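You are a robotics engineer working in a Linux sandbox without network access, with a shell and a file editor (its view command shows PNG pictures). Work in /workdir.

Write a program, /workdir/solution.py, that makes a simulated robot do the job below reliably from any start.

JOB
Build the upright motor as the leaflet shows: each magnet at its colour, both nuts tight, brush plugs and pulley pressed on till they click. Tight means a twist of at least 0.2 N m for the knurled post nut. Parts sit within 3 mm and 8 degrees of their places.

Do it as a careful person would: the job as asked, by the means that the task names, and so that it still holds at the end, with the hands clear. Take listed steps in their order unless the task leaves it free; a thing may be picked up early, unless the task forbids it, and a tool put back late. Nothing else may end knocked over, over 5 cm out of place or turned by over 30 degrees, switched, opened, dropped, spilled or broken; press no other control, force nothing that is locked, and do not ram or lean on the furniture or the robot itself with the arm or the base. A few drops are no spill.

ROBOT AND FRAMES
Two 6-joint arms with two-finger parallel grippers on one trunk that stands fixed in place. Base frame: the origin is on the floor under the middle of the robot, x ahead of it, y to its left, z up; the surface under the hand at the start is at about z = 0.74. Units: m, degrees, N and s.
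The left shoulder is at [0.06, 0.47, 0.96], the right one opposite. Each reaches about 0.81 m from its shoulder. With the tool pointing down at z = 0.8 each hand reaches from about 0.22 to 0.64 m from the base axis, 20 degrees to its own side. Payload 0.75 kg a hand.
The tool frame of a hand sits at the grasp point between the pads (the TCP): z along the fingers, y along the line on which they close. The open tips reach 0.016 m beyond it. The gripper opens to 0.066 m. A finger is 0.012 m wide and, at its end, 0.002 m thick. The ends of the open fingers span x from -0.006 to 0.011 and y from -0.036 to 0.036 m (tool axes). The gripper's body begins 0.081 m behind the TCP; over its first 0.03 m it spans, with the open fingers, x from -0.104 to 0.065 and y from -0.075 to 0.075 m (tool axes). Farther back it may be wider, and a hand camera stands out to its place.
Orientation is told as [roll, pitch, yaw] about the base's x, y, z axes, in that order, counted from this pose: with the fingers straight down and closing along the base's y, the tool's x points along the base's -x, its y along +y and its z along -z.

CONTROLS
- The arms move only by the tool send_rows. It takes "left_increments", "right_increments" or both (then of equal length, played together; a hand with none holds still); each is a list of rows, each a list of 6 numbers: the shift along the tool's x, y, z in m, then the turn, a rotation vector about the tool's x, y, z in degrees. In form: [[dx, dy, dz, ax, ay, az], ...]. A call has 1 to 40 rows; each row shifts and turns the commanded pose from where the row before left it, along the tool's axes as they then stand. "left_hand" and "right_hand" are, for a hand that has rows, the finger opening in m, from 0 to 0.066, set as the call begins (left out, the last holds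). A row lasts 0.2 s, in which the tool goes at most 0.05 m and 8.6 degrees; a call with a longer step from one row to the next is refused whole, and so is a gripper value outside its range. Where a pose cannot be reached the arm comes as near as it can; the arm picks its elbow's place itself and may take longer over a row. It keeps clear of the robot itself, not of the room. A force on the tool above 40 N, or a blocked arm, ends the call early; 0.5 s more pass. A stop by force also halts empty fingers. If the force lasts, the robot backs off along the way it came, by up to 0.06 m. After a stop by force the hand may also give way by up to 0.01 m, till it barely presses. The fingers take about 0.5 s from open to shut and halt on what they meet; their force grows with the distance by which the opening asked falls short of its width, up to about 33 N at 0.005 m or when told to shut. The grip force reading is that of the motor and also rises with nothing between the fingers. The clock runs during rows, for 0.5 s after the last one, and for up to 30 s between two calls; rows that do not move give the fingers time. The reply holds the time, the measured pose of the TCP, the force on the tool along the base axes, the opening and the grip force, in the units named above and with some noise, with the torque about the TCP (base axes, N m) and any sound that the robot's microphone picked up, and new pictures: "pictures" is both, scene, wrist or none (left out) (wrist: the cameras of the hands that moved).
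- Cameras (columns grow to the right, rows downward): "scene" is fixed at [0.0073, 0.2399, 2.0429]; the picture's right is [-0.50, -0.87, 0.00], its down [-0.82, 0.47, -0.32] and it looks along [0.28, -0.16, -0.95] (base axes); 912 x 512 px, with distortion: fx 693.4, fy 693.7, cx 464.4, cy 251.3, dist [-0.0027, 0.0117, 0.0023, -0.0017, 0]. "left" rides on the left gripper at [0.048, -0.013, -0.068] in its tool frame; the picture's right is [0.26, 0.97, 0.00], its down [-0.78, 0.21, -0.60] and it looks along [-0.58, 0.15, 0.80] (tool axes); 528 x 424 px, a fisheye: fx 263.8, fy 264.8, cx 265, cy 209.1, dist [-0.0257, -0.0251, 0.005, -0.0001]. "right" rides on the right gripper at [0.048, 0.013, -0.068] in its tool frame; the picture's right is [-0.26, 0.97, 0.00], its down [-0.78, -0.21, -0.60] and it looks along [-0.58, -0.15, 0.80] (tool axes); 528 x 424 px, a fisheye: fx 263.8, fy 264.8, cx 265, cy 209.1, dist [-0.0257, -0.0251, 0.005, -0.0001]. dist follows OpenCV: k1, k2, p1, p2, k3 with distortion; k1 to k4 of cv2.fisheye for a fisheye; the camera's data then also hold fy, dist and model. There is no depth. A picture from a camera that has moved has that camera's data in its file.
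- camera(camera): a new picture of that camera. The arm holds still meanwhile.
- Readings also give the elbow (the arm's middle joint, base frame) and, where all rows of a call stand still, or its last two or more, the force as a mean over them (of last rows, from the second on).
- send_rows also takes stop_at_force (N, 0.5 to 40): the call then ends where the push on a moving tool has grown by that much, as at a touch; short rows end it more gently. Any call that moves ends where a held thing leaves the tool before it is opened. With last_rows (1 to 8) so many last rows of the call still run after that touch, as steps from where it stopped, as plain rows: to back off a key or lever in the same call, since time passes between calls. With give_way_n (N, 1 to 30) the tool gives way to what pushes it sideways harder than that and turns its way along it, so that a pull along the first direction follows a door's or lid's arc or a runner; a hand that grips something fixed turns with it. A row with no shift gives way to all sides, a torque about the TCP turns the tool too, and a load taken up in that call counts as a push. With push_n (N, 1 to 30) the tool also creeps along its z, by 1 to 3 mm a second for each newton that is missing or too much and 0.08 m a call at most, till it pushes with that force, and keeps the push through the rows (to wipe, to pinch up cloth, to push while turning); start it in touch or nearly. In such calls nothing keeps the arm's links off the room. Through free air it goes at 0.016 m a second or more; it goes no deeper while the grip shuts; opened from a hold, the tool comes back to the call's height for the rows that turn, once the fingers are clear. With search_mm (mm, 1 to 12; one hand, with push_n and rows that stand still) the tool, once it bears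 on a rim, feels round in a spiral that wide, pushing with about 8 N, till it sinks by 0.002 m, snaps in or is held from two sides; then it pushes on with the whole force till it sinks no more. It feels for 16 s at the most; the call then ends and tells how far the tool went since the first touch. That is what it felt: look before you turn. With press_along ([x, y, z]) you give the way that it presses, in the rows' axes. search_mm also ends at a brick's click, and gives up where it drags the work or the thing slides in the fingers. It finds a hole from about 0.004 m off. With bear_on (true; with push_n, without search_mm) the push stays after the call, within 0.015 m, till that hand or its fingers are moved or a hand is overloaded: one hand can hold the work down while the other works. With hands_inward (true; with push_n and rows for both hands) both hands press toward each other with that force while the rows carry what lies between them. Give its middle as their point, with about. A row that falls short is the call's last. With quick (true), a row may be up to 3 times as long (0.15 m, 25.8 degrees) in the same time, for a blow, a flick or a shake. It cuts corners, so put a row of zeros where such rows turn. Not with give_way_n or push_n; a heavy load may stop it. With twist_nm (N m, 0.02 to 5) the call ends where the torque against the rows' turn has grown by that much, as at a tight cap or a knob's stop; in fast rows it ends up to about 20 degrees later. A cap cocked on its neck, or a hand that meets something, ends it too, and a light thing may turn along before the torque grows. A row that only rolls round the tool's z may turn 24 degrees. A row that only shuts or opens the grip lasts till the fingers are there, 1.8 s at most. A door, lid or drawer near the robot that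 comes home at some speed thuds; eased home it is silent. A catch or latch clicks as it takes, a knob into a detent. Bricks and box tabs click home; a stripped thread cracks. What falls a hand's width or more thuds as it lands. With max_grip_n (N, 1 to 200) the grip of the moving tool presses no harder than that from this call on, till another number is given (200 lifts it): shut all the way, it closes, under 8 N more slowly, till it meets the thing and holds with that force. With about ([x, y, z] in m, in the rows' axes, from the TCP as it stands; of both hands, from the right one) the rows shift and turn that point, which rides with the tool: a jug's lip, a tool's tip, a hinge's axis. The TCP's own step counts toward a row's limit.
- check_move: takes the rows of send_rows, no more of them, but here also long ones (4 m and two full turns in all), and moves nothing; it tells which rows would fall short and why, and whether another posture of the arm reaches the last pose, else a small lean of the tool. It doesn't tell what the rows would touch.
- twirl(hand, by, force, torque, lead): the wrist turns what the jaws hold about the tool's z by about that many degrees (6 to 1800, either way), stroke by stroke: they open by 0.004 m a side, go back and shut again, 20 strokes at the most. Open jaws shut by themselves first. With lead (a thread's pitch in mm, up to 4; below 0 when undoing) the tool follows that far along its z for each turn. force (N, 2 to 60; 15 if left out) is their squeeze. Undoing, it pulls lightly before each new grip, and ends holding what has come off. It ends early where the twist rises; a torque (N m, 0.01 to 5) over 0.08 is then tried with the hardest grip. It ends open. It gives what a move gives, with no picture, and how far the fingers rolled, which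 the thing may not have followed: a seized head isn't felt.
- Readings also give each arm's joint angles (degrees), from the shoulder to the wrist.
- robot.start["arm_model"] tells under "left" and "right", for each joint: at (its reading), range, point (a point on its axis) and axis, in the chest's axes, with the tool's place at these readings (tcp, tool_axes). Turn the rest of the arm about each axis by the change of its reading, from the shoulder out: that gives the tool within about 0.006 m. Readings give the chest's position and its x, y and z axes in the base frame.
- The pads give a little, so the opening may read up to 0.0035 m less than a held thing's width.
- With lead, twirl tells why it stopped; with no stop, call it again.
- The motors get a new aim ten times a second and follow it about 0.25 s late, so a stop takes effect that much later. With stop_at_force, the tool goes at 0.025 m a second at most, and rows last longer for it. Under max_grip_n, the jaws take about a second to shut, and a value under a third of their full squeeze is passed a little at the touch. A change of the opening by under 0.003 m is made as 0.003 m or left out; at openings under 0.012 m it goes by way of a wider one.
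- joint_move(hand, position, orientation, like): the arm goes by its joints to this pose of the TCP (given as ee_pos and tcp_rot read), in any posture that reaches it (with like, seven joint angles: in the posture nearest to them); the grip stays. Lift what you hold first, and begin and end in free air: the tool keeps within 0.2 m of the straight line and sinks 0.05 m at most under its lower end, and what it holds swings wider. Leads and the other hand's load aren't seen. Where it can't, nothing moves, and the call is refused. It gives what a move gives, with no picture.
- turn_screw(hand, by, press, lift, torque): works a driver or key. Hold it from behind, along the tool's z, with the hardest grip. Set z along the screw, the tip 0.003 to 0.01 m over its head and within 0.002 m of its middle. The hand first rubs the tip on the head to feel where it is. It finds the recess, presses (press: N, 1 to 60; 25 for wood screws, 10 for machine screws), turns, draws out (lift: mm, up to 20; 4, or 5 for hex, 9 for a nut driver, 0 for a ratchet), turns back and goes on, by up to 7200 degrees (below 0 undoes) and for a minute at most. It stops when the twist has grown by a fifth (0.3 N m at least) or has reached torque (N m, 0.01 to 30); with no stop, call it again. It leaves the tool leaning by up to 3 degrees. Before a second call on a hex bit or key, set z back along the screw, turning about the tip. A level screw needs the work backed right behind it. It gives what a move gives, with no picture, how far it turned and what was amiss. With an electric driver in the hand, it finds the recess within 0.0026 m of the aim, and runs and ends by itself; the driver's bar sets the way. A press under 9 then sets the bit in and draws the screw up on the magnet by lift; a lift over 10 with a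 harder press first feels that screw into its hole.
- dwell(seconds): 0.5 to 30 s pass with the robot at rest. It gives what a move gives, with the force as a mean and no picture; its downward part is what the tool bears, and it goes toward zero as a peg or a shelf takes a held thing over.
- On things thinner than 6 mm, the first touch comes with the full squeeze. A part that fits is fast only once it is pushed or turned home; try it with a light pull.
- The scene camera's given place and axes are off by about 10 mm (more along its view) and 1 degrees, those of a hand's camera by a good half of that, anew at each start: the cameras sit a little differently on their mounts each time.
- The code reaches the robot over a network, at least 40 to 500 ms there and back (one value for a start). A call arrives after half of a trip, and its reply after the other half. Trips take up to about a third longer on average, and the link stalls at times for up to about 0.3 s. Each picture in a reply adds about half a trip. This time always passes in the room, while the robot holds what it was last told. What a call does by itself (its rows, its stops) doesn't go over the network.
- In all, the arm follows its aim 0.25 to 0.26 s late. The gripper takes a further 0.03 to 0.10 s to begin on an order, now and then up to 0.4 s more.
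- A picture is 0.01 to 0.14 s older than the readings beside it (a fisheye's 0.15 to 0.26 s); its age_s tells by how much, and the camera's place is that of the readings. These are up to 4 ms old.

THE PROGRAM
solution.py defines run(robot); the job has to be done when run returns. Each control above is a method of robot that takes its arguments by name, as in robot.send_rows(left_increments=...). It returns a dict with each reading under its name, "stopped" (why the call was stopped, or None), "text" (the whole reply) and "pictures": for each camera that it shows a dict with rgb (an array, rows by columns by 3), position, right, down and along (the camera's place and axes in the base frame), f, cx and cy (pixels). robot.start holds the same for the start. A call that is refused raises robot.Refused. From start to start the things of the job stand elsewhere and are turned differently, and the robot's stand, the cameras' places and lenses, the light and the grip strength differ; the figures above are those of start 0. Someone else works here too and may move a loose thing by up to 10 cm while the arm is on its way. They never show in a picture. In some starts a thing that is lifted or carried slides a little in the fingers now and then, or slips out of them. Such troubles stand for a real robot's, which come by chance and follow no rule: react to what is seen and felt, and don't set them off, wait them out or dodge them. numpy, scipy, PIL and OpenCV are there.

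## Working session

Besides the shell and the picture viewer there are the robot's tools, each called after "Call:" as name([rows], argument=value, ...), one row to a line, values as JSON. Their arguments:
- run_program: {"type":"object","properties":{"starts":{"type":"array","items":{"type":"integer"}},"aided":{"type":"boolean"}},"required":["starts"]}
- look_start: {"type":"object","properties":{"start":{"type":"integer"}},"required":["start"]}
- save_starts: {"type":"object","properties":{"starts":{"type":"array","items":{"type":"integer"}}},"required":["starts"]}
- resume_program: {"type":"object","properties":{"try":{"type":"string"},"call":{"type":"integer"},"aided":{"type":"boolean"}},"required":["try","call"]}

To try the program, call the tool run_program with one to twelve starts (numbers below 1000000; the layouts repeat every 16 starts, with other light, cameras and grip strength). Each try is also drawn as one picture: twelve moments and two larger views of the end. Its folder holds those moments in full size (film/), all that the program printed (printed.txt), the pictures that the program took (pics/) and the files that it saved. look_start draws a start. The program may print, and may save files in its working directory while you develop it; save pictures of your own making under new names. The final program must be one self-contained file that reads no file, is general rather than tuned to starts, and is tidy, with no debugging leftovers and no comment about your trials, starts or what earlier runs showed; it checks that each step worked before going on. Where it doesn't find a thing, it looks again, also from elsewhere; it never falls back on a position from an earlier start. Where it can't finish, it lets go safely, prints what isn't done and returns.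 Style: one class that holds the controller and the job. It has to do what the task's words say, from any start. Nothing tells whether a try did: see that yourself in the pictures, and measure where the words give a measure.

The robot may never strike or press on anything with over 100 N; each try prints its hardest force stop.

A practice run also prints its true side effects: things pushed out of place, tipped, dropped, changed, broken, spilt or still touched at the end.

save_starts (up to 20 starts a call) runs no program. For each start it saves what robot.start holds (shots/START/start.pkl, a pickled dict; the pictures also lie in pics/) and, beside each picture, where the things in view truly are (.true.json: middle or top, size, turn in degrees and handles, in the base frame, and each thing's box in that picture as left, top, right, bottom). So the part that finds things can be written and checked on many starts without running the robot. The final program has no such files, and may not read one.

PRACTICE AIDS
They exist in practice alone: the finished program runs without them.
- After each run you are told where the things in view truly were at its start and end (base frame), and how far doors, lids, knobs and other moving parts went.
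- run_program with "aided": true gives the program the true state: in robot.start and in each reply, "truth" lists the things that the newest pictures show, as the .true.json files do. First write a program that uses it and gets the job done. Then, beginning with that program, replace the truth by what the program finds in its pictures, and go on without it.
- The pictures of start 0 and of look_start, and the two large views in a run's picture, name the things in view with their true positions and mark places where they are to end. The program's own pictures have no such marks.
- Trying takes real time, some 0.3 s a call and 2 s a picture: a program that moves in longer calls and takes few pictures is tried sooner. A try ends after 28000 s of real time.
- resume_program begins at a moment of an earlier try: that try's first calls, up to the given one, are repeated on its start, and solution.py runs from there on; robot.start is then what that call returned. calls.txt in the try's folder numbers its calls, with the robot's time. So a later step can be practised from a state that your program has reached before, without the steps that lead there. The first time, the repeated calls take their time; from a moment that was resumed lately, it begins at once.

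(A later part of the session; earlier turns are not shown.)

View /workdir/v/a.png

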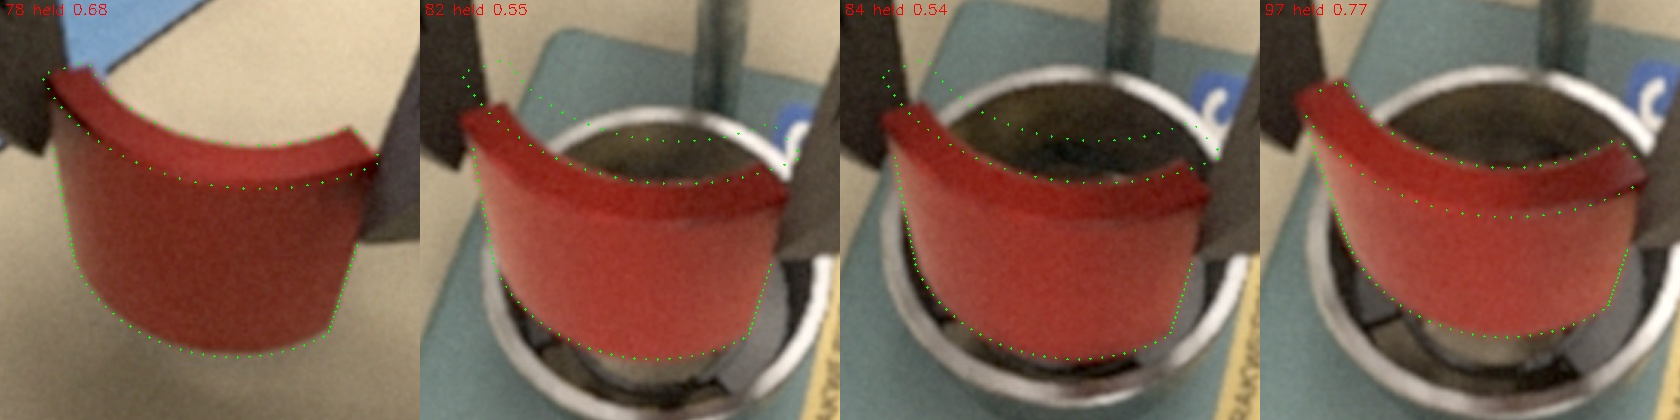

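```bash
cd /workdir && wc -l src/*.py && ls dev
```

```text
  104 src/a_geometry.py
  190 src/b_shapes.py
  241 src/c_vision.py
  170 src/d_parts.py
  384 src/e_control.py
  243 src/f_seeing.py
  323 src/g_handling.py
 1655 total
__pycache__
asm.py
bot.py
cal.py
cal2.py
calls.py
cases.py
dims.py
ed.py
errs.py
fake.py
feet.py
feet2.py
g
gaps.py
geofit.py
held.py
kin.py
mag.py
mag2.py
models.py
mont.py
motor.py
motor028.py
motor030.py
motor031.py
pic.py
plans.py
plot.py
randplans.py
replay.py
respot.py
rig.py
sol_026.py
surv.py
tr.py
track.py
upto.py
vis.py
wrapper.py
```

```bash
cd /workdir && cat src/g_handling.py
```

```text
    # ---------------------------------------------------------- taking and putting

    def pick(self, part, plan):
        hand, arm = plan.hand, self.arms[plan.hand]
        part.pose, part.width = plan.start, plan.width
        rise = apply(part.pose, part.kind.skin)[:, 2].max() - apply(part.pose @ plan.grip, FINGERTIP)[2] + 10
        self.make_way_for(hand)
        self.travel(hand, self.reachable(hand, shift(z=rise + 28) @ part.pose @ plan.grip), WIDE_OPEN)
        view = self.look(hand)
        self.confirm(part, view, 12)
        self.confirm_neighbours(part, view)
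        part.failures.append(plan)  # until it has come off
        goal = part.pose @ plan.grip
        self.glide(hand, shift(z=rise) @ goal, opening=self.free_opening(hand, goal, part))
        self.settle(hand, shift(z=rise) @ goal, 2.0)
        self.confirm(part, self.look(hand), 4)
        goal = part.pose @ plan.grip
        goal[2, 3] += max(self.table + 0.6 - apply(goal, skin_of(fingers(self.opening(hand))))[:, 2].min(), 0)
        self.glide(hand, goal, pace=4)
        self.settle(hand, goal, 2.0, 2)
        self.debug('at grasp', None, None, None, to_six(invert(goal) @ self.tool(hand)))
        opening = self.opening(hand)
        self.squeeze(hand, 0, max_grip_n=200)
        self.debug('shut', None, None, None, (self.opening(hand), self.reply[hand + '_finger_force']))
        if abs(self.opening(hand) + 1 - part.width) > min(4, part.width / 2 + 0.5):
            self.squeeze(hand, opening)
            self.lose(part, part.pose, 'was not gripped well')
        grip = invert(part.pose) @ self.tool(hand)
        part.grip = grip @ shift(y=(invert(grip) @ plan.grip)[1, 3])
        part.home, part.pose, arm.held = part.pose, None, part
        part.struck, part.illusion = False, 0.0
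        self.lift(hand, 30)
        self.refit_held(hand, self.look(hand))

    def let_go(self, hand, pose):
        arm = self.arms[hand]
        part, arm.held = arm.held, None
        part.pose = pose
        self.squeeze(hand, self.free_opening(hand, self.tool(hand), part))
        self.lift(hand, 36)

    def set_down(self, hand, pose):
        """Puts the held part on the table."""
        part = self.arms[hand].held
        self.travel(hand, self.reachable(hand, shift(z=25) @ pose @ part.grip))
        self.refit_held(hand, self.look(hand))
        self.glide(hand, shift(z=8) @ pose @ part.grip)
        self.settle(hand, shift(z=8) @ pose @ part.grip, 2.0, 3)
        self.glide(hand, shift(z=-3) @ pose @ part.grip, pace=2)
        self.debug('set down', None, None, None, to_six(invert(pose) @ self.carried(hand)))
        self.let_go(hand, shift(*self.carried(hand)[:2, 3] - pose[:2, 3]) @ pose)

    def empty_hands(self):
        for hand, arm in self.arms.items():
            if arm.held:
                self.set_down(hand, arm.held.home)

    # ---------------------------------------------------------- putting a part in

    def over_seat(self, seat, mouth, height=0):
        """The true pose of a part on its way down to its seat, at a height over one of its mouths."""
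        pose = shift(z=mouth.height + height - seat[2, 3]) @ seat @ shift(mouth.aside)
        result = self.foot @ pose
        if mouth.host:
            host = self.parts[mouth.host]
            result[:2, 3] = (host.pose @ invert(host.seat) @ pose)[:2, 3]
        return result

    def align(self, hand, seat):
        """Holds the part just over its first mouth and measures both anew."""
        part = self.arms[hand].held
        mouth = part.mouths[0]
        self.travel(hand, self.reachable(hand, self.over_seat(seat, mouth, 18) @ part.grip, 594))
        for hover, tolerance in ((12, 2.5), (6, 1.2), (6, 1.2)):
            before = self.over_seat(seat, mouth, hover) @ part.grip
            self.settle(hand, before, tolerance, point=invert(part.grip)[:3, 3])
            view = self.look(hand)
            seen = self.refit_held(hand, view)
            self.refit_motor(view)
            if mouth.host:
                self.refit_host(self.parts[mouth.host], view)
            change = to_six(invert(before) @ self.over_seat(seat, mouth, hover) @ part.grip)
            if seen and hover == 6 and length(change) < 1.2:
                return
        if not seen:
            raise RuntimeError(f'the {part.name} cannot be made out between the fingers')

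    def thread(self, hand, place, play, lift, doubt, pecks):
        """Pecks about a true point, ever deeper, until the held part's lower end sinks in or shifts in the fingers."""
        arm, part, width = self.arms[hand], self.arms[hand].held, self.opening(hand)
        point, spots = invert(part.grip)[:3, 3], lattice((4.5, 4.5), (0.3, 0.3))
        sight = (self.tool(hand)[:3, :3] @ SIGHT)[:2]
        vague = (0.45 / (sight @ sight + 1e-6) + 0.4) * (spots @ sight) ** 2
        belief = np.exp(-0.5 * (length(spots) ** 2 - vague) / doubt ** 2)
        nearby = length(spots[:, None] - spots) < play
        q = self.aims(hand)
        for _ in range(3):
            self.bounce(hand, q, lift - 8)
            at = self.carried(hand)[:3, 3] - place
            self.debug('dry', None, None, None, at)
            if length(at[:2]) < 1.8:
                break
            q = self.steer(hand, q, point, np.r_[-0.7 * at[:2], 0])
        q = joints(arm.shoulder, shift(z=-5.2 - at[2]) @ arm.command)
        for _ in range(max(round(pecks * 0.9 / play), 3)):
            aim = spots[(nearby @ belief).argmax()]
            q = self.steer(hand, q, point, np.r_[0.7 * (aim - at[:2]), -0.4])
            self.bounce(hand, q, lift)
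            at = self.carried(hand)[:3, 3] - place
            self.debug('peck', None, None, None, (place[2] - self.table, aim, at, self.reply[hand + '_wrist_force'], self.opening(hand)))
            if at[2] < -2.3:
                excess = at[:2] * max(1 - 0.7 * play / length(at[:2]), 0)
                part.grip = invert(shift(*-excess) @ self.carried(hand)) @ self.tool(hand)
                return True
            if abs(self.opening(hand) - width) > 0.5:
                break
            belief *= 1 - 0.8 * np.exp(-0.5 * (length(spots - at[:2]) / (0.6 * play)) ** 2)
        return False

    def lower(self, hand, goal):
        """Lowers the held part toward a true pose, and tells how far above it the part has stayed."""
        self.glide(hand, shift(*goal[:3, 3] - self.carried(hand)[:3, 3]) @ self.tool(hand), pace=3)
        self.debug('lower', None, None, None, (goal[2, 3] - self.table, self.carried(hand)[:3, 3] - goal[:3, 3], self.reply[hand + '_wrist_force']))
        return self.carried(hand)[2, 3] - goal[2, 3]

    def slide(self, hand, goal):
        """Steers the held part's lower end down a slant to a true point, and tells how far above that it has stayed."""
        arm, start = self.arms[hand], self.carried(hand)[:3, 3]
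        for aim in np.linspace(start, goal, 9)[1:]:
            q = joints(arm.shoulder, shift(z=(goal[2] - start[2]) / 8) @ arm.command)
            way = 0.8 * (aim - self.carried(hand)[:3, 3]) * [1, 1, 0]
            self.send(hand, [self.steer(hand, q, invert(arm.held.grip)[:3, 3], way)])
            self.debug('slide', None, None, None, (aim[2] - self.table, self.carried(hand)[:3, 3] - aim, self.reply[hand + '_wrist_force']))
        return self.carried(hand)[2, 3] - goal[2]

    def enter(self, hand, seat, doubt, pecks):
        """Takes the held part through its mouths and down to its seat. Tells whether it has got there."""
        part = self.arms[hand].held
        for mouth in part.mouths:
            depth = part.mouths[0].height - mouth.height
            if depth and self.lower(hand, self.over_seat(seat, mouth, 3)) > 6:
                return False
            lift = min(depth + 9, 27) if depth else 27
            if not self.thread(hand, self.over_seat(seat, mouth)[:3, 3], mouth.play, lift, doubt, pecks):
                return False
        if part.kind.drift:
            return self.slide(hand, apply(self.foot @ seat, [part.kind.drift, 0, -1])) < 3.8
        return self.lower(hand, self.over_seat(seat, mouth, seat[2, 3] + part.kind.proud - 3 - mouth.height)) < 7

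    def put_in(self, part, plan):
        hand, self.clicked = plan.hand, False
        for doubt, pecks in ((0.9, 5), (1.3, 6), (1.7, 8), (2.0, 8)):
            self.align(hand, plan.seat)
            if length(to_six(invert(plan.grip) @ part.grip)[3:]) > 12:
                raise RuntimeError(f'the {part.name} has turned between the fingers')
            if self.enter(hand, plan.seat, doubt, pecks) or self.clicked:
                break
            part.struck = True
        else:
            raise RuntimeError(f'the {part.name} does not go in')
        if part.kind.fastening == 'press':
            self.press(hand, apply(invert(part.grip), part.kind.hold), 30)
        part.fitted = True
        self.let_go(hand, self.foot @ shift(z=part.kind.proud) @ part.seat)
        self.check_seated(hand, part, part.kind.proud)

    def bring(self, part):
        """Takes a loose part to its seat, by way of the table where one carry will not do."""
        for _ in range(4):
            plan = self.plan_carry(part)
            self.pick(part, plan)
            if plan.seat is not None:
                self.put_in(part, plan)
                return
            self.set_down(plan.hand, plan.end)
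            part.failures.pop()
        raise RuntimeError(f'the {part.name} gets no nearer to its place')

    # ---------------------------------------------------------- pressing home

    def press(self, hand, point, most):
        """Presses down ever harder at a point on the tool, until something clicks."""
        q = self.aims(hand)
        for force in range(5, most + 1, 5):
            if self.clicked or not self.send(hand, [self.loaded(hand, q, point, force)], rest=2, may_stop=True):
                break
            self.debug('press', None, None, None, (force, apply(invert(self.foot) @ self.tool(hand), point), self.reply[hand + '_wrist_force']))
        self.send(hand, [q], may_stop=True)

    def press_home(self, part):
        """Presses on a part with the fingertips; they straddle the shaft that comes through the pulley."""
        top, opening = [0, 0, 2 * part.kind.middle[2]], 9 if part.kind is PULLEY else 0
        hand, tool = self.stance_over(part, apply(part.pose, top), opening)
        self.make_way_for(hand)
        self.travel(hand, self.reachable(hand, shift(z=30) @ tool), 40)
        self.gap_under(part, self.look(hand))
        tool = shift(*apply(part.pose, top) - apply(tool, TOE)) @ tool
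        self.glide(hand, shift(z=9) @ tool, opening=opening)
        self.settle(hand, shift(z=9) @ tool, tries=7)
        self.glide(hand, shift(z=-2) @ tool, pace=2)
        self.press(hand, TOE, 45)
        self.lift(hand, 40)
        self.squeeze(hand, 40)
        self.check_seated(hand, part, 0)
        if not self.clicked:
            raise RuntimeError(f'the {part.name} has not clicked')

    # ---------------------------------------------------------- the nuts

    def nut_stance(self, hand, nut, height):
        """Tool pose with the wrist's axis through a nut and the fingertips at a height, as upright as the arm reaches."""
        shoulder, at = self.arms[hand].shoulder, apply(self.foot, [*nut.seat[:2, 3], height])
        lean = np.degrees(np.arcsin(max(length(at[:2] - shoulder[:2]) - 582, 0) / (WRIST_TO_TCP + FINGERTIP[2])))
        return shift(*at) @ turn('z', heading(at - shoulder)) @ turn('y', -lean) @ POINTING_DOWN @ shift(z=-FINGERTIP[2])

    def leave_nut(self, hand, nut, why):
        self.squeeze(hand, NUT_OPENING + 6)
        self.lift(hand, 30)
        raise RuntimeError(f'the fingers {why} the {nut.name}')

    def wind_back(self, hand, nut, angle, point):
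        """Opens, turns the wrist back to an angle and brings a point on the tool back into the nut."""
        for attempt in range(4):
            off = apply(self.tool(hand), point) - apply(self.foot @ nut.seat, [0, 0, 7.5])
            if attempt and length(off) < 2:
                break
            q = self.steer(hand, self.aims(hand), point, -0.5 * off)
            self.send(hand, [q], opening=NUT_OPENING)
            if self.roll(hand, angle - q[5], 23, wait=3 if attempt else 0, twist_nm=0.1):
                self.leave_nut(hand, nut, 'have caught on')
        self.debug('centred', None, None, None, (attempt, off))

    def tighten(self, hand, nut, twist):
        """Turns a nut with the hardest grip, pressing down to hold the foot. Tells whether the twist was reached."""
        self.wind_back(hand, nut, -25, np.array([2.2, 0, 14]))
        self.squeeze(hand, 0, max_grip_n=200)
        q, gripped = self.aims(hand), self.opening(hand) > NUT.width - 4
        self.send(hand, [self.loaded(hand, q, FINGERTIP, 6)], rest=2)
        self.debug('loaded', None, None, None, (self.opening(hand), apply(invert(self.foot) @ self.tool(hand), FINGERTIP), self.reply[hand + '_wrist_force']))
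        tight = gripped and 'torque' in str(self.roll(hand, 45, 1.5, twist_nm=twist))
        self.debug('tightened', None, None, None, (self.opening(hand), self.angles(hand)[5], np.dot(self.reply[hand + '_torque'], self.reading(hand)[:3, 2]), apply(invert(self.foot) @ self.tool(hand), FINGERTIP)))
        if tight:
            self.roll(hand, 8, 1.5)
            self.debug('extra', None, None, None, (self.opening(hand), self.angles(hand)[5], np.dot(self.reply[hand + '_torque'], self.reading(hand)[:3, 2])))
        self.send(hand, [np.r_[q[:5], self.angles(hand)[5]]], may_stop=True)
        self.squeeze(hand, NUT_OPENING)
        return tight

    def run_down(self, hand, nut):
        """Turns a nut in strokes until it is down on the bridge: lightly at first, then firmly enough to feel it land."""
        signs = 0
        for _ in range(16):
            self.wind_back(hand, nut, -140, np.array([0, 0, 16.0]))
            gap = self.gap_under(nut, self.look(hand))
            if gap == np.inf:
                self.check_seated(hand, nut, NUT.proud)
                raise RuntimeError(f'the {nut.name} was out of sight')
            signs += gap < 0.3
            grip, step, twist = (9, 14, 0.06) if gap > 2.8 else (24, 9, 0.08)
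            stopped = self.roll(hand, 280, step, wait=7, opening=0, max_grip_n=grip, twist_nm=twist)
            if self.opening(hand) < NUT.width - 2.2:
                self.leave_nut(hand, nut, 'have slipped off')
            if stopped and gap < 2.5 or signs > 2:
                return
        raise RuntimeError(f'the {nut.name} does not run down')

    def screw_down(self, nut):
        hand = self.nearer_hand(nut.pose)
        self.make_way_for(hand)
        self.travel(hand, self.reachable(hand, self.nut_stance(hand, nut, 118), 594), NUT_OPENING)
        self.refit_motor(self.look(hand))
        self.glide(hand, self.nut_stance(hand, nut, 95), pace=4)
        self.settle(hand, self.nut_stance(hand, nut, 95), 1.5)
        self.roll(hand, -140 - self.aims(hand)[5], 23, wait=3)  # the arm sags onto its aim while the wrist turns
        self.run_down(hand, nut)
        tight = any(self.tighten(hand, nut, twist) for twist in (0.25, 0.23, 0.21))
        self.lift(hand, 30)
        self.check_seated(hand, nut, 0)
        if not tight:
            raise RuntimeError(f'the {nut.name} is not tight')

    # ---------------------------------------------------------- the job

    def install(self, part):
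        """Does one step of the leaflet, and begins it anew after a mishap. Tells whether it is done."""
        for _ in range(6):
            try:
                self.empty_hands()
                self.find(part)
                if not part.fitted:
                    self.bring(part)
                if part.kind.fastening == 'screw':
                    self.screw_down(part)
                elif part.kind.fastening == 'press' and not self.clicked:
                    self.press_home(part)
                part.done = True
                return True
            except RuntimeError as mishap:
                print(f'{part.name}: {mishap}')
                self.debug('MISHAP', None, None, None, mishap)
        return False

    def stand_clear(self):
        for _ in range(3):
            try:
                self.empty_hands()
                for hand in HANDS:
                    self.park(hand)
                return
            except RuntimeError as mishap:
                print(f'while standing clear: {mishap}')

    def build(self):
        to_do = [name for name, *_ in STEPS]
        while to_do and self.install(self.parts[to_do[0]]):
            self.debug('DONE', None, None, None, to_do[0])
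            del to_do[0]
        self.stand_clear()
        print('Not done: ' + ', '.join(to_do) if to_do else 'The motor is built.')


def run(robot):
    MotorBuilder(robot).build()
```

```bash
cd /workdir && cat src/f_seeing.py
```

```text
    # ---------------------------------------------------------- finding things

    def debug(self, *a): pass

    def note_sighting(self, view, found):
        """Adds a fit of the motor if it is sound, then solves for the foot's place and for both arms' joint offsets."""
        self.sightings.pop((view.hand, *view.angles), None)
        if found.support < 0.7 - 0.08 * self.parts['ring'].fitted or found.seen < 60:
            return False
        self.sightings[(view.hand, *view.angles)] = invert(view.camera) @ found.pose, min(found.seen / 250, 1)

        def unpack(x):
            return shift(*x[:3]) @ turn('z', x[3]), {'left': x[4:10], 'right': x[10:]}

        def errors(x):
            foot, offsets = unpack(x)
            terms = [(x[2] - TABLE_HEIGHT) / 1.5, x[4:10] / JOINT_OFFSET_SPREAD, x[10:] / JOINT_OFFSET_SPREAD]
            for (hand, *q), (seen, weight) in self.sightings.items():
                arm = self.arms[hand]
                error = to_six(invert(foot) @ forward(arm.shoulder, q + offsets[hand]) @ arm.mount @ seen)
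                terms.append(weight * error / [0.5, 0.5, 0.5, 0.25, 0.25, 0.2])
            return np.hstack(terms)

        start = np.r_[found.pose[:3, 3], heading(found.pose[:2, 0]), self.arms['left'].offsets, self.arms['right'].offsets]
        foot, offsets = unpack(least_squares(errors, start, loss='soft_l1', f_scale=2).x)
        self.move_motor(foot)
        self.table = foot[2, 3]
        for hand in HANDS:
            self.arms[hand].offsets = offsets[hand]
        return True

    def move_motor(self, foot):
        for part in self.parts.values():
            if part.fitted:
                part.pose = foot @ invert(self.foot) @ part.pose
        self.foot = foot

    def find_foot(self, hand):
        middle = np.array([430, 0]) if self.foot is None else self.foot[:2, 3]
        body, others = self.motor()
        riders = [(rider, invert(self.foot) @ pose) for rider, pose in others if length(pose[:2, 3] - middle) < 50]
        for offset in ((0, 0), (0, 130), (0, -130), (-100, 0), (100, 0)):
            view = self.look_at(hand, middle + offset, 290)
            found = spot_motor(view, body, self.table, riders)
            if self.foot is not None:
                found = max(found, fit_motor(view, body, self.foot, 8, others), key=lambda fitted: fitted.support)
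            self.debug('spot', None, FOOT, found, hand)
            if self.note_sighting(view, found):
                return view
        raise RuntimeError('the motor foot is nowhere to be seen')

    def sight_motor(self, view, doubt):
        body, others = self.motor()
        found = fit_motor(self.situate(view), body, self.foot, doubt, others)
        self.debug('calibrate', None, FOOT, found, to_six(invert(self.foot) @ found.pose))
        return self.note_sighting(view, found)

    def survey(self, hand):
        """Pictures of this arm's side of the table. Those that show the foot tell how far the joints lie from their readings."""
        round_foot = [((0, 0), 235, 0, 35, 50), ((0, 0), 235, 0, 35, -50), ((0, 0), 240, -20, 45, 0), ((0, 0), 240, 20, 25, 0)]
        veer = (0, 25, -25)[self.surveys % 3]
        round_table = [((x, HANDS[hand] * y), 250, 0, 17 + x // 20, veer)
                       for x, y in ((140, 60), (-140, 30), (-150, 130), (-140, 230), (0, 230), (140, 220))]
        views = [self.find_foot(hand)]
        for offset, *stance in round_foot + round_table:
            views.append(self.look_at(hand, self.foot[:2, 3] + offset, *stance))
            if not self.sight_motor(views[-1], 8) and len(views) < 6:
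                self.sight_motor(views[-1], 18)
        if sum(self.sight_motor(view, 6) for view in views) < 5:
            raise RuntimeError('the motor foot is not seen in one place from all sides')
        return views

    def get_bearings(self):
        """Calibrates both arms and finds all loose parts."""
        loose = [part for part in self.parts.values() if not part.fitted]
        for part in loose:
            part.pose = part.last_seen = None
        self.oriented, self.sightings = False, {}
        views = self.survey('right') + self.survey('left')
        self.spot_parts([self.situate(view) for view in views], loose, self.foot[:2, 3] + [15, 15], (230, 315))
        self.oriented, self.surveys = True, self.surveys + 1
        if self.area is None:
            places = [pose[:2, 3] for _, pose in self.scenery()]
            self.area = Delaunay(np.vstack([places, self.foot[:2, 3] + lattice((100, 150), (100, 150))]))

    def spot_parts(self, views, parts, middle, span):
        """Finds loose parts within a span round a place: the large ones first, and each in its usual rest first."""
        corner, size = middle - span, (2 * np.array(span) / CELL).astype(int)
        plan_at = cache(lambda height: edge_plan(views, corner, size, self.table + height))
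        for usual, part in product((True, False), sorted(parts, key=lambda part: -len(part.kind.skin))):
            kind, others = part.kind, self.scenery()
            rests = kind.rests[:1] + [shift(z=kind.sunk)] * bool(kind.sunk) if usual else kind.rests[1:]
            if part.pose is not None or not rests:
                continue
            free = np.ones(size, np.float32)
            for body, pose in others:
                if body is not BLOCK.body:
                    cells = ((apply(pose, skin_of(body))[:, :2] - corner) / CELL).astype(np.int32)
                    cv2.fillConvexPoly(free, cv2.convexHull(cells[:, ::-1].copy()), 0)
            found = max((examine(views, kind, shift(*corner, self.table) @ pose, others)
                         for rest in rests for pose in likely_places(plan_at, free, kind, rest)), key=lambda rated: rated.merit)
            self.debug('spotted', None, None, found, (part.name, found.merit, apply(invert(self.foot) @ found.pose, kind.middle), tilt(found.pose)))
            if found.merit > 0.48:
                part.pose = found.pose

    def lose(self, part, near, how):
        part.pose, part.last_seen, part.fitted = None, near, False
        raise RuntimeError(f'the {part.name} {how}')

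    def find(self, part):
        """Makes sure that the foot and this part are known, and looks for what has gone astray."""
        for lost in self.parts.values():
            if self.oriented and lost.last_seen is not None:
                hand, near, lost.last_seen = self.nearer_hand(lost.last_seen), lost.last_seen[:2, 3], None
                views = [self.look_at(hand, near + offset, 225, slant=20)
                         for offset in ((50, 60), (50, -60), (-60, -60), (-60, 60))]
                self.spot_parts(views, [lost], near, (150, 150))
        if part.pose is None or not self.oriented:
            self.get_bearings()
        if part.pose is None:
            raise RuntimeError(f'the {part.name} is nowhere to be seen')

    # ---------------------------------------------------------- measuring from near by

    def refit_loose(self, part, view, doubt):
        """Fits a loose part that lies within so many mm of where it was last seen."""
        others, middle = self.scenery(part), shift(*apply(part.pose, part.kind.middle))
        yaws = (0,) if turns_freely(part.kind, part.pose) else range(-9, 10, 3)
        poses = [middle @ turn('z', yaw) @ invert(middle) @ part.pose for yaw in yaws]
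        poses = search(view, part.kind.body, poses, lattice((doubt, doubt, 0), (doubt / 10, doubt / 10, 1)), 1.2, others)
        return fit_resting([view], part.kind, poses[:3], others)

    def confirm(self, part, view, doubt):
        """Measures a loose part anew. Seen from low down, a small shift is rather put down to the table's height."""
        found = self.refit_loose(part, view, doubt)
        self.debug('rest', view, part.kind.body, found, (part.name, to_six(invert(part.pose) @ found.pose)))
        if found.support < 0.55:
            self.lose(part, part.pose, 'is not where it was')
        before, now = (apply(pose, part.kind.middle) for pose in (part.pose, found.pose))
        sight = now - view.camera[:3, 3]
        trust = sight / np.square([doubt / 4, doubt / 4, 0.7])
        part.pose = shift(*sight * (trust @ (before - now)) / (trust @ sight)) @ found.pose

    def confirm_neighbours(self, part, view):
        """Checks that the loose things in plain sight round a part have not been moved."""
        for other in self.parts.values():
            if other is not part and other.pose is not None and not other.fitted:
                skin = apply(other.pose, other.kind.skin)
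                if length(skin.mean(0) - view.camera[:3, 3]) < 260 and in_sight(view, skin, self.scenery(other)).mean() > 0.8:
                    found = self.refit_loose(other, view, 6)
                    self.debug('neighbour', None, None, found, other.name)
                    if found.support < 0.35:
                        self.lose(other, other.pose, 'is not where it was')

    def refit_held(self, hand, view):
        """Measures how the part sits between the fingers, in which it only turns when it has struck something.

        The picture tells little of its distance, so that is kept unless the part has slid up or down.
        """
        arm, tool = self.arms[hand], self.tool(hand)
        part, expected, others = arm.held, self.carried(hand), self.scenery()
        body, pivot = part.kind.body, tool @ shift(*FINGERTIP) @ turn('y', heading(SIGHT[::-2]))
        angles, play = (range(-18, 19, 3), 2) if part.struck else ((0,), 0.05)

        def change(found):
            return to_six(invert(pivot) @ found.pose @ invert(expected) @ pivot)

        def merit(found):
            return found.seen * (found.support - 0.3 - length(change(found) * [1, 2, 1, 0.5, 0.5, 0.5]) / 90)

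        poses = [pivot @ turn('y', angle) @ invert(pivot) @ expected for angle in angles]
        poses = search(view, body, poses, lattice((5, 2, 8), (0.5, 0.5, 1)) @ pivot[:3, :3].T, 1.0, others)
        found = max((fit([view], body, pose, [1.5, 0.5, 1.5, play + 0.3, play, play + 0.5], others, frame=pivot)
                     for pose in (expected, *poses[:5])), key=merit)
        moved, up = change(found)[:3] - [0, 0, part.illusion], pivot[2, :3]
        trust = up / np.square([0.4, 2, 1.2])
        slide, noise = trust @ moved / (trust @ up), max(2.2, 3.5 / np.sqrt(trust @ up))
        slide *= slide < -noise or part.struck and slide > noise
        found = fit([view], body, found.pose, [1.5, 0.5, 0.1, play + 0.3, play, play + 0.5], others, frame=pivot,
                    prior=shift(z=slide) @ expected)
        self.debug('held', view, body, found, (change(found), 'loose', moved, 'slide', slide))
        if found.support > 0.45:
            part.grip = invert(found.pose) @ tool
            part.illusion = np.clip(part.illusion + 0.5 * (moved[2] - slide * up[2]), -2, 2)
        view.obstacles.append((body, self.carried(hand)))
        return found.support > 0.45

    def refit_motor(self, view):
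        """Measures the foot anew, and takes the fitted parts along with it."""
        body, others = self.motor()
        level = shift(*self.foot[:2, 3], self.table) @ turn('z', heading(self.foot[:2, 0]))
        for doubt, yaws in ((4, (0,)), (12, range(-4, 5, 2)), (24, range(-15, 16, 3))):
            shifts = lattice((doubt, doubt, 0), (doubt / 16, doubt / 16, 1))
            pose = search(view, body, [level @ turn('z', yaw) for yaw in yaws], shifts, 1.2, others)[0]
            found = fit([view], body, pose, [2, 2, 0.3, 0.05, 0.05, 1], others)
            self.debug('foot', view if found.support < 0.7 else None, body, found, to_six(invert(self.foot) @ found.pose))
            if found.seen < 50:
                return
            if found.support > 0.6:
                self.move_motor(found.pose)
                return
        if found.support < 0.45 and found.seen > 100:
            self.oriented = False
            raise RuntimeError('the motor foot is not where it was')

    def refit_host(self, part, view):
        """Measures how a fitted part lies within its play."""
        seat, others = self.foot @ part.seat, self.scenery(part)
        play, lean = (0.2, 3) if part.kind is ARMATURE else (1, 0)
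        poses = [seat @ from_six([0, 0, 0, *angles]) for angles in lattice((lean, lean, 0), (1, 1, 1))]
        poses = search(view, part.kind.body, poses, lattice((2 * play, 2 * play, 0), (0.4, 0.4, 1)), 1.0, others)
        spread = [play, play, 0.3, lean + 0.05, lean + 0.05, 1 if part.kind is BRIDGE else 0.01]
        found = best_fit([view], part.kind.body, [part.pose, *poses[:3]], spread, others, prior=seat)
        self.debug('host', view, part.kind.body, found, (part.name, to_six(invert(seat) @ found.pose)))
        if found.support > 0.6 and found.seen > 40:
            part.pose = found.pose

    def gap_under(self, part, view):
        """Measures how far above its seat a part stands in the motor; infinite if it is not seen there."""
        self.refit_motor(view)
        seat, others = self.foot @ part.seat, self.scenery(part)
        poses = [search(view, part.kind.body, [shift(z=z) @ seat], lattice((2, 2, 1), (0.5, 0.5, 1)), 1.0, others)[0]
                 for z in (0, 3, 6, 9)]
        spread = [0.4, 0.4, 3, 2, 2, 0.01 if part.kind.spins is ALL_ROUND else 4]
        found = best_fit([view], part.kind.body, poses, spread, others, prior=seat)
        self.debug('placed', view, part.kind.body, found, to_six(invert(seat) @ found.pose))
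        if found.support < 0.62 or found.seen < 20 or not lines_up(part.kind, seat, found.pose):
            return np.inf
        part.pose = found.pose
        return found.pose[2, 3] - seat[2, 3]

    def check_seated(self, hand, part, proud):
        """Checks from where the hand is, and if need be from elsewhere, that a part is down on its seat."""
        gap = self.gap_under(part, self.look(hand))
        for bearing in (-15, 20):
            if gap > proud + 2.6:
                gap = min(gap, self.gap_under(part, self.look_at(hand, self.foot[:2, 3], 215, bearing, 40)))
        if gap == np.inf:
            self.lose(part, self.foot, 'is not on its seat')
        if gap > proud + 2.6:
            part.fitted = False
            raise RuntimeError(f'the {part.name} stands {gap:.0f} mm above its seat')
```

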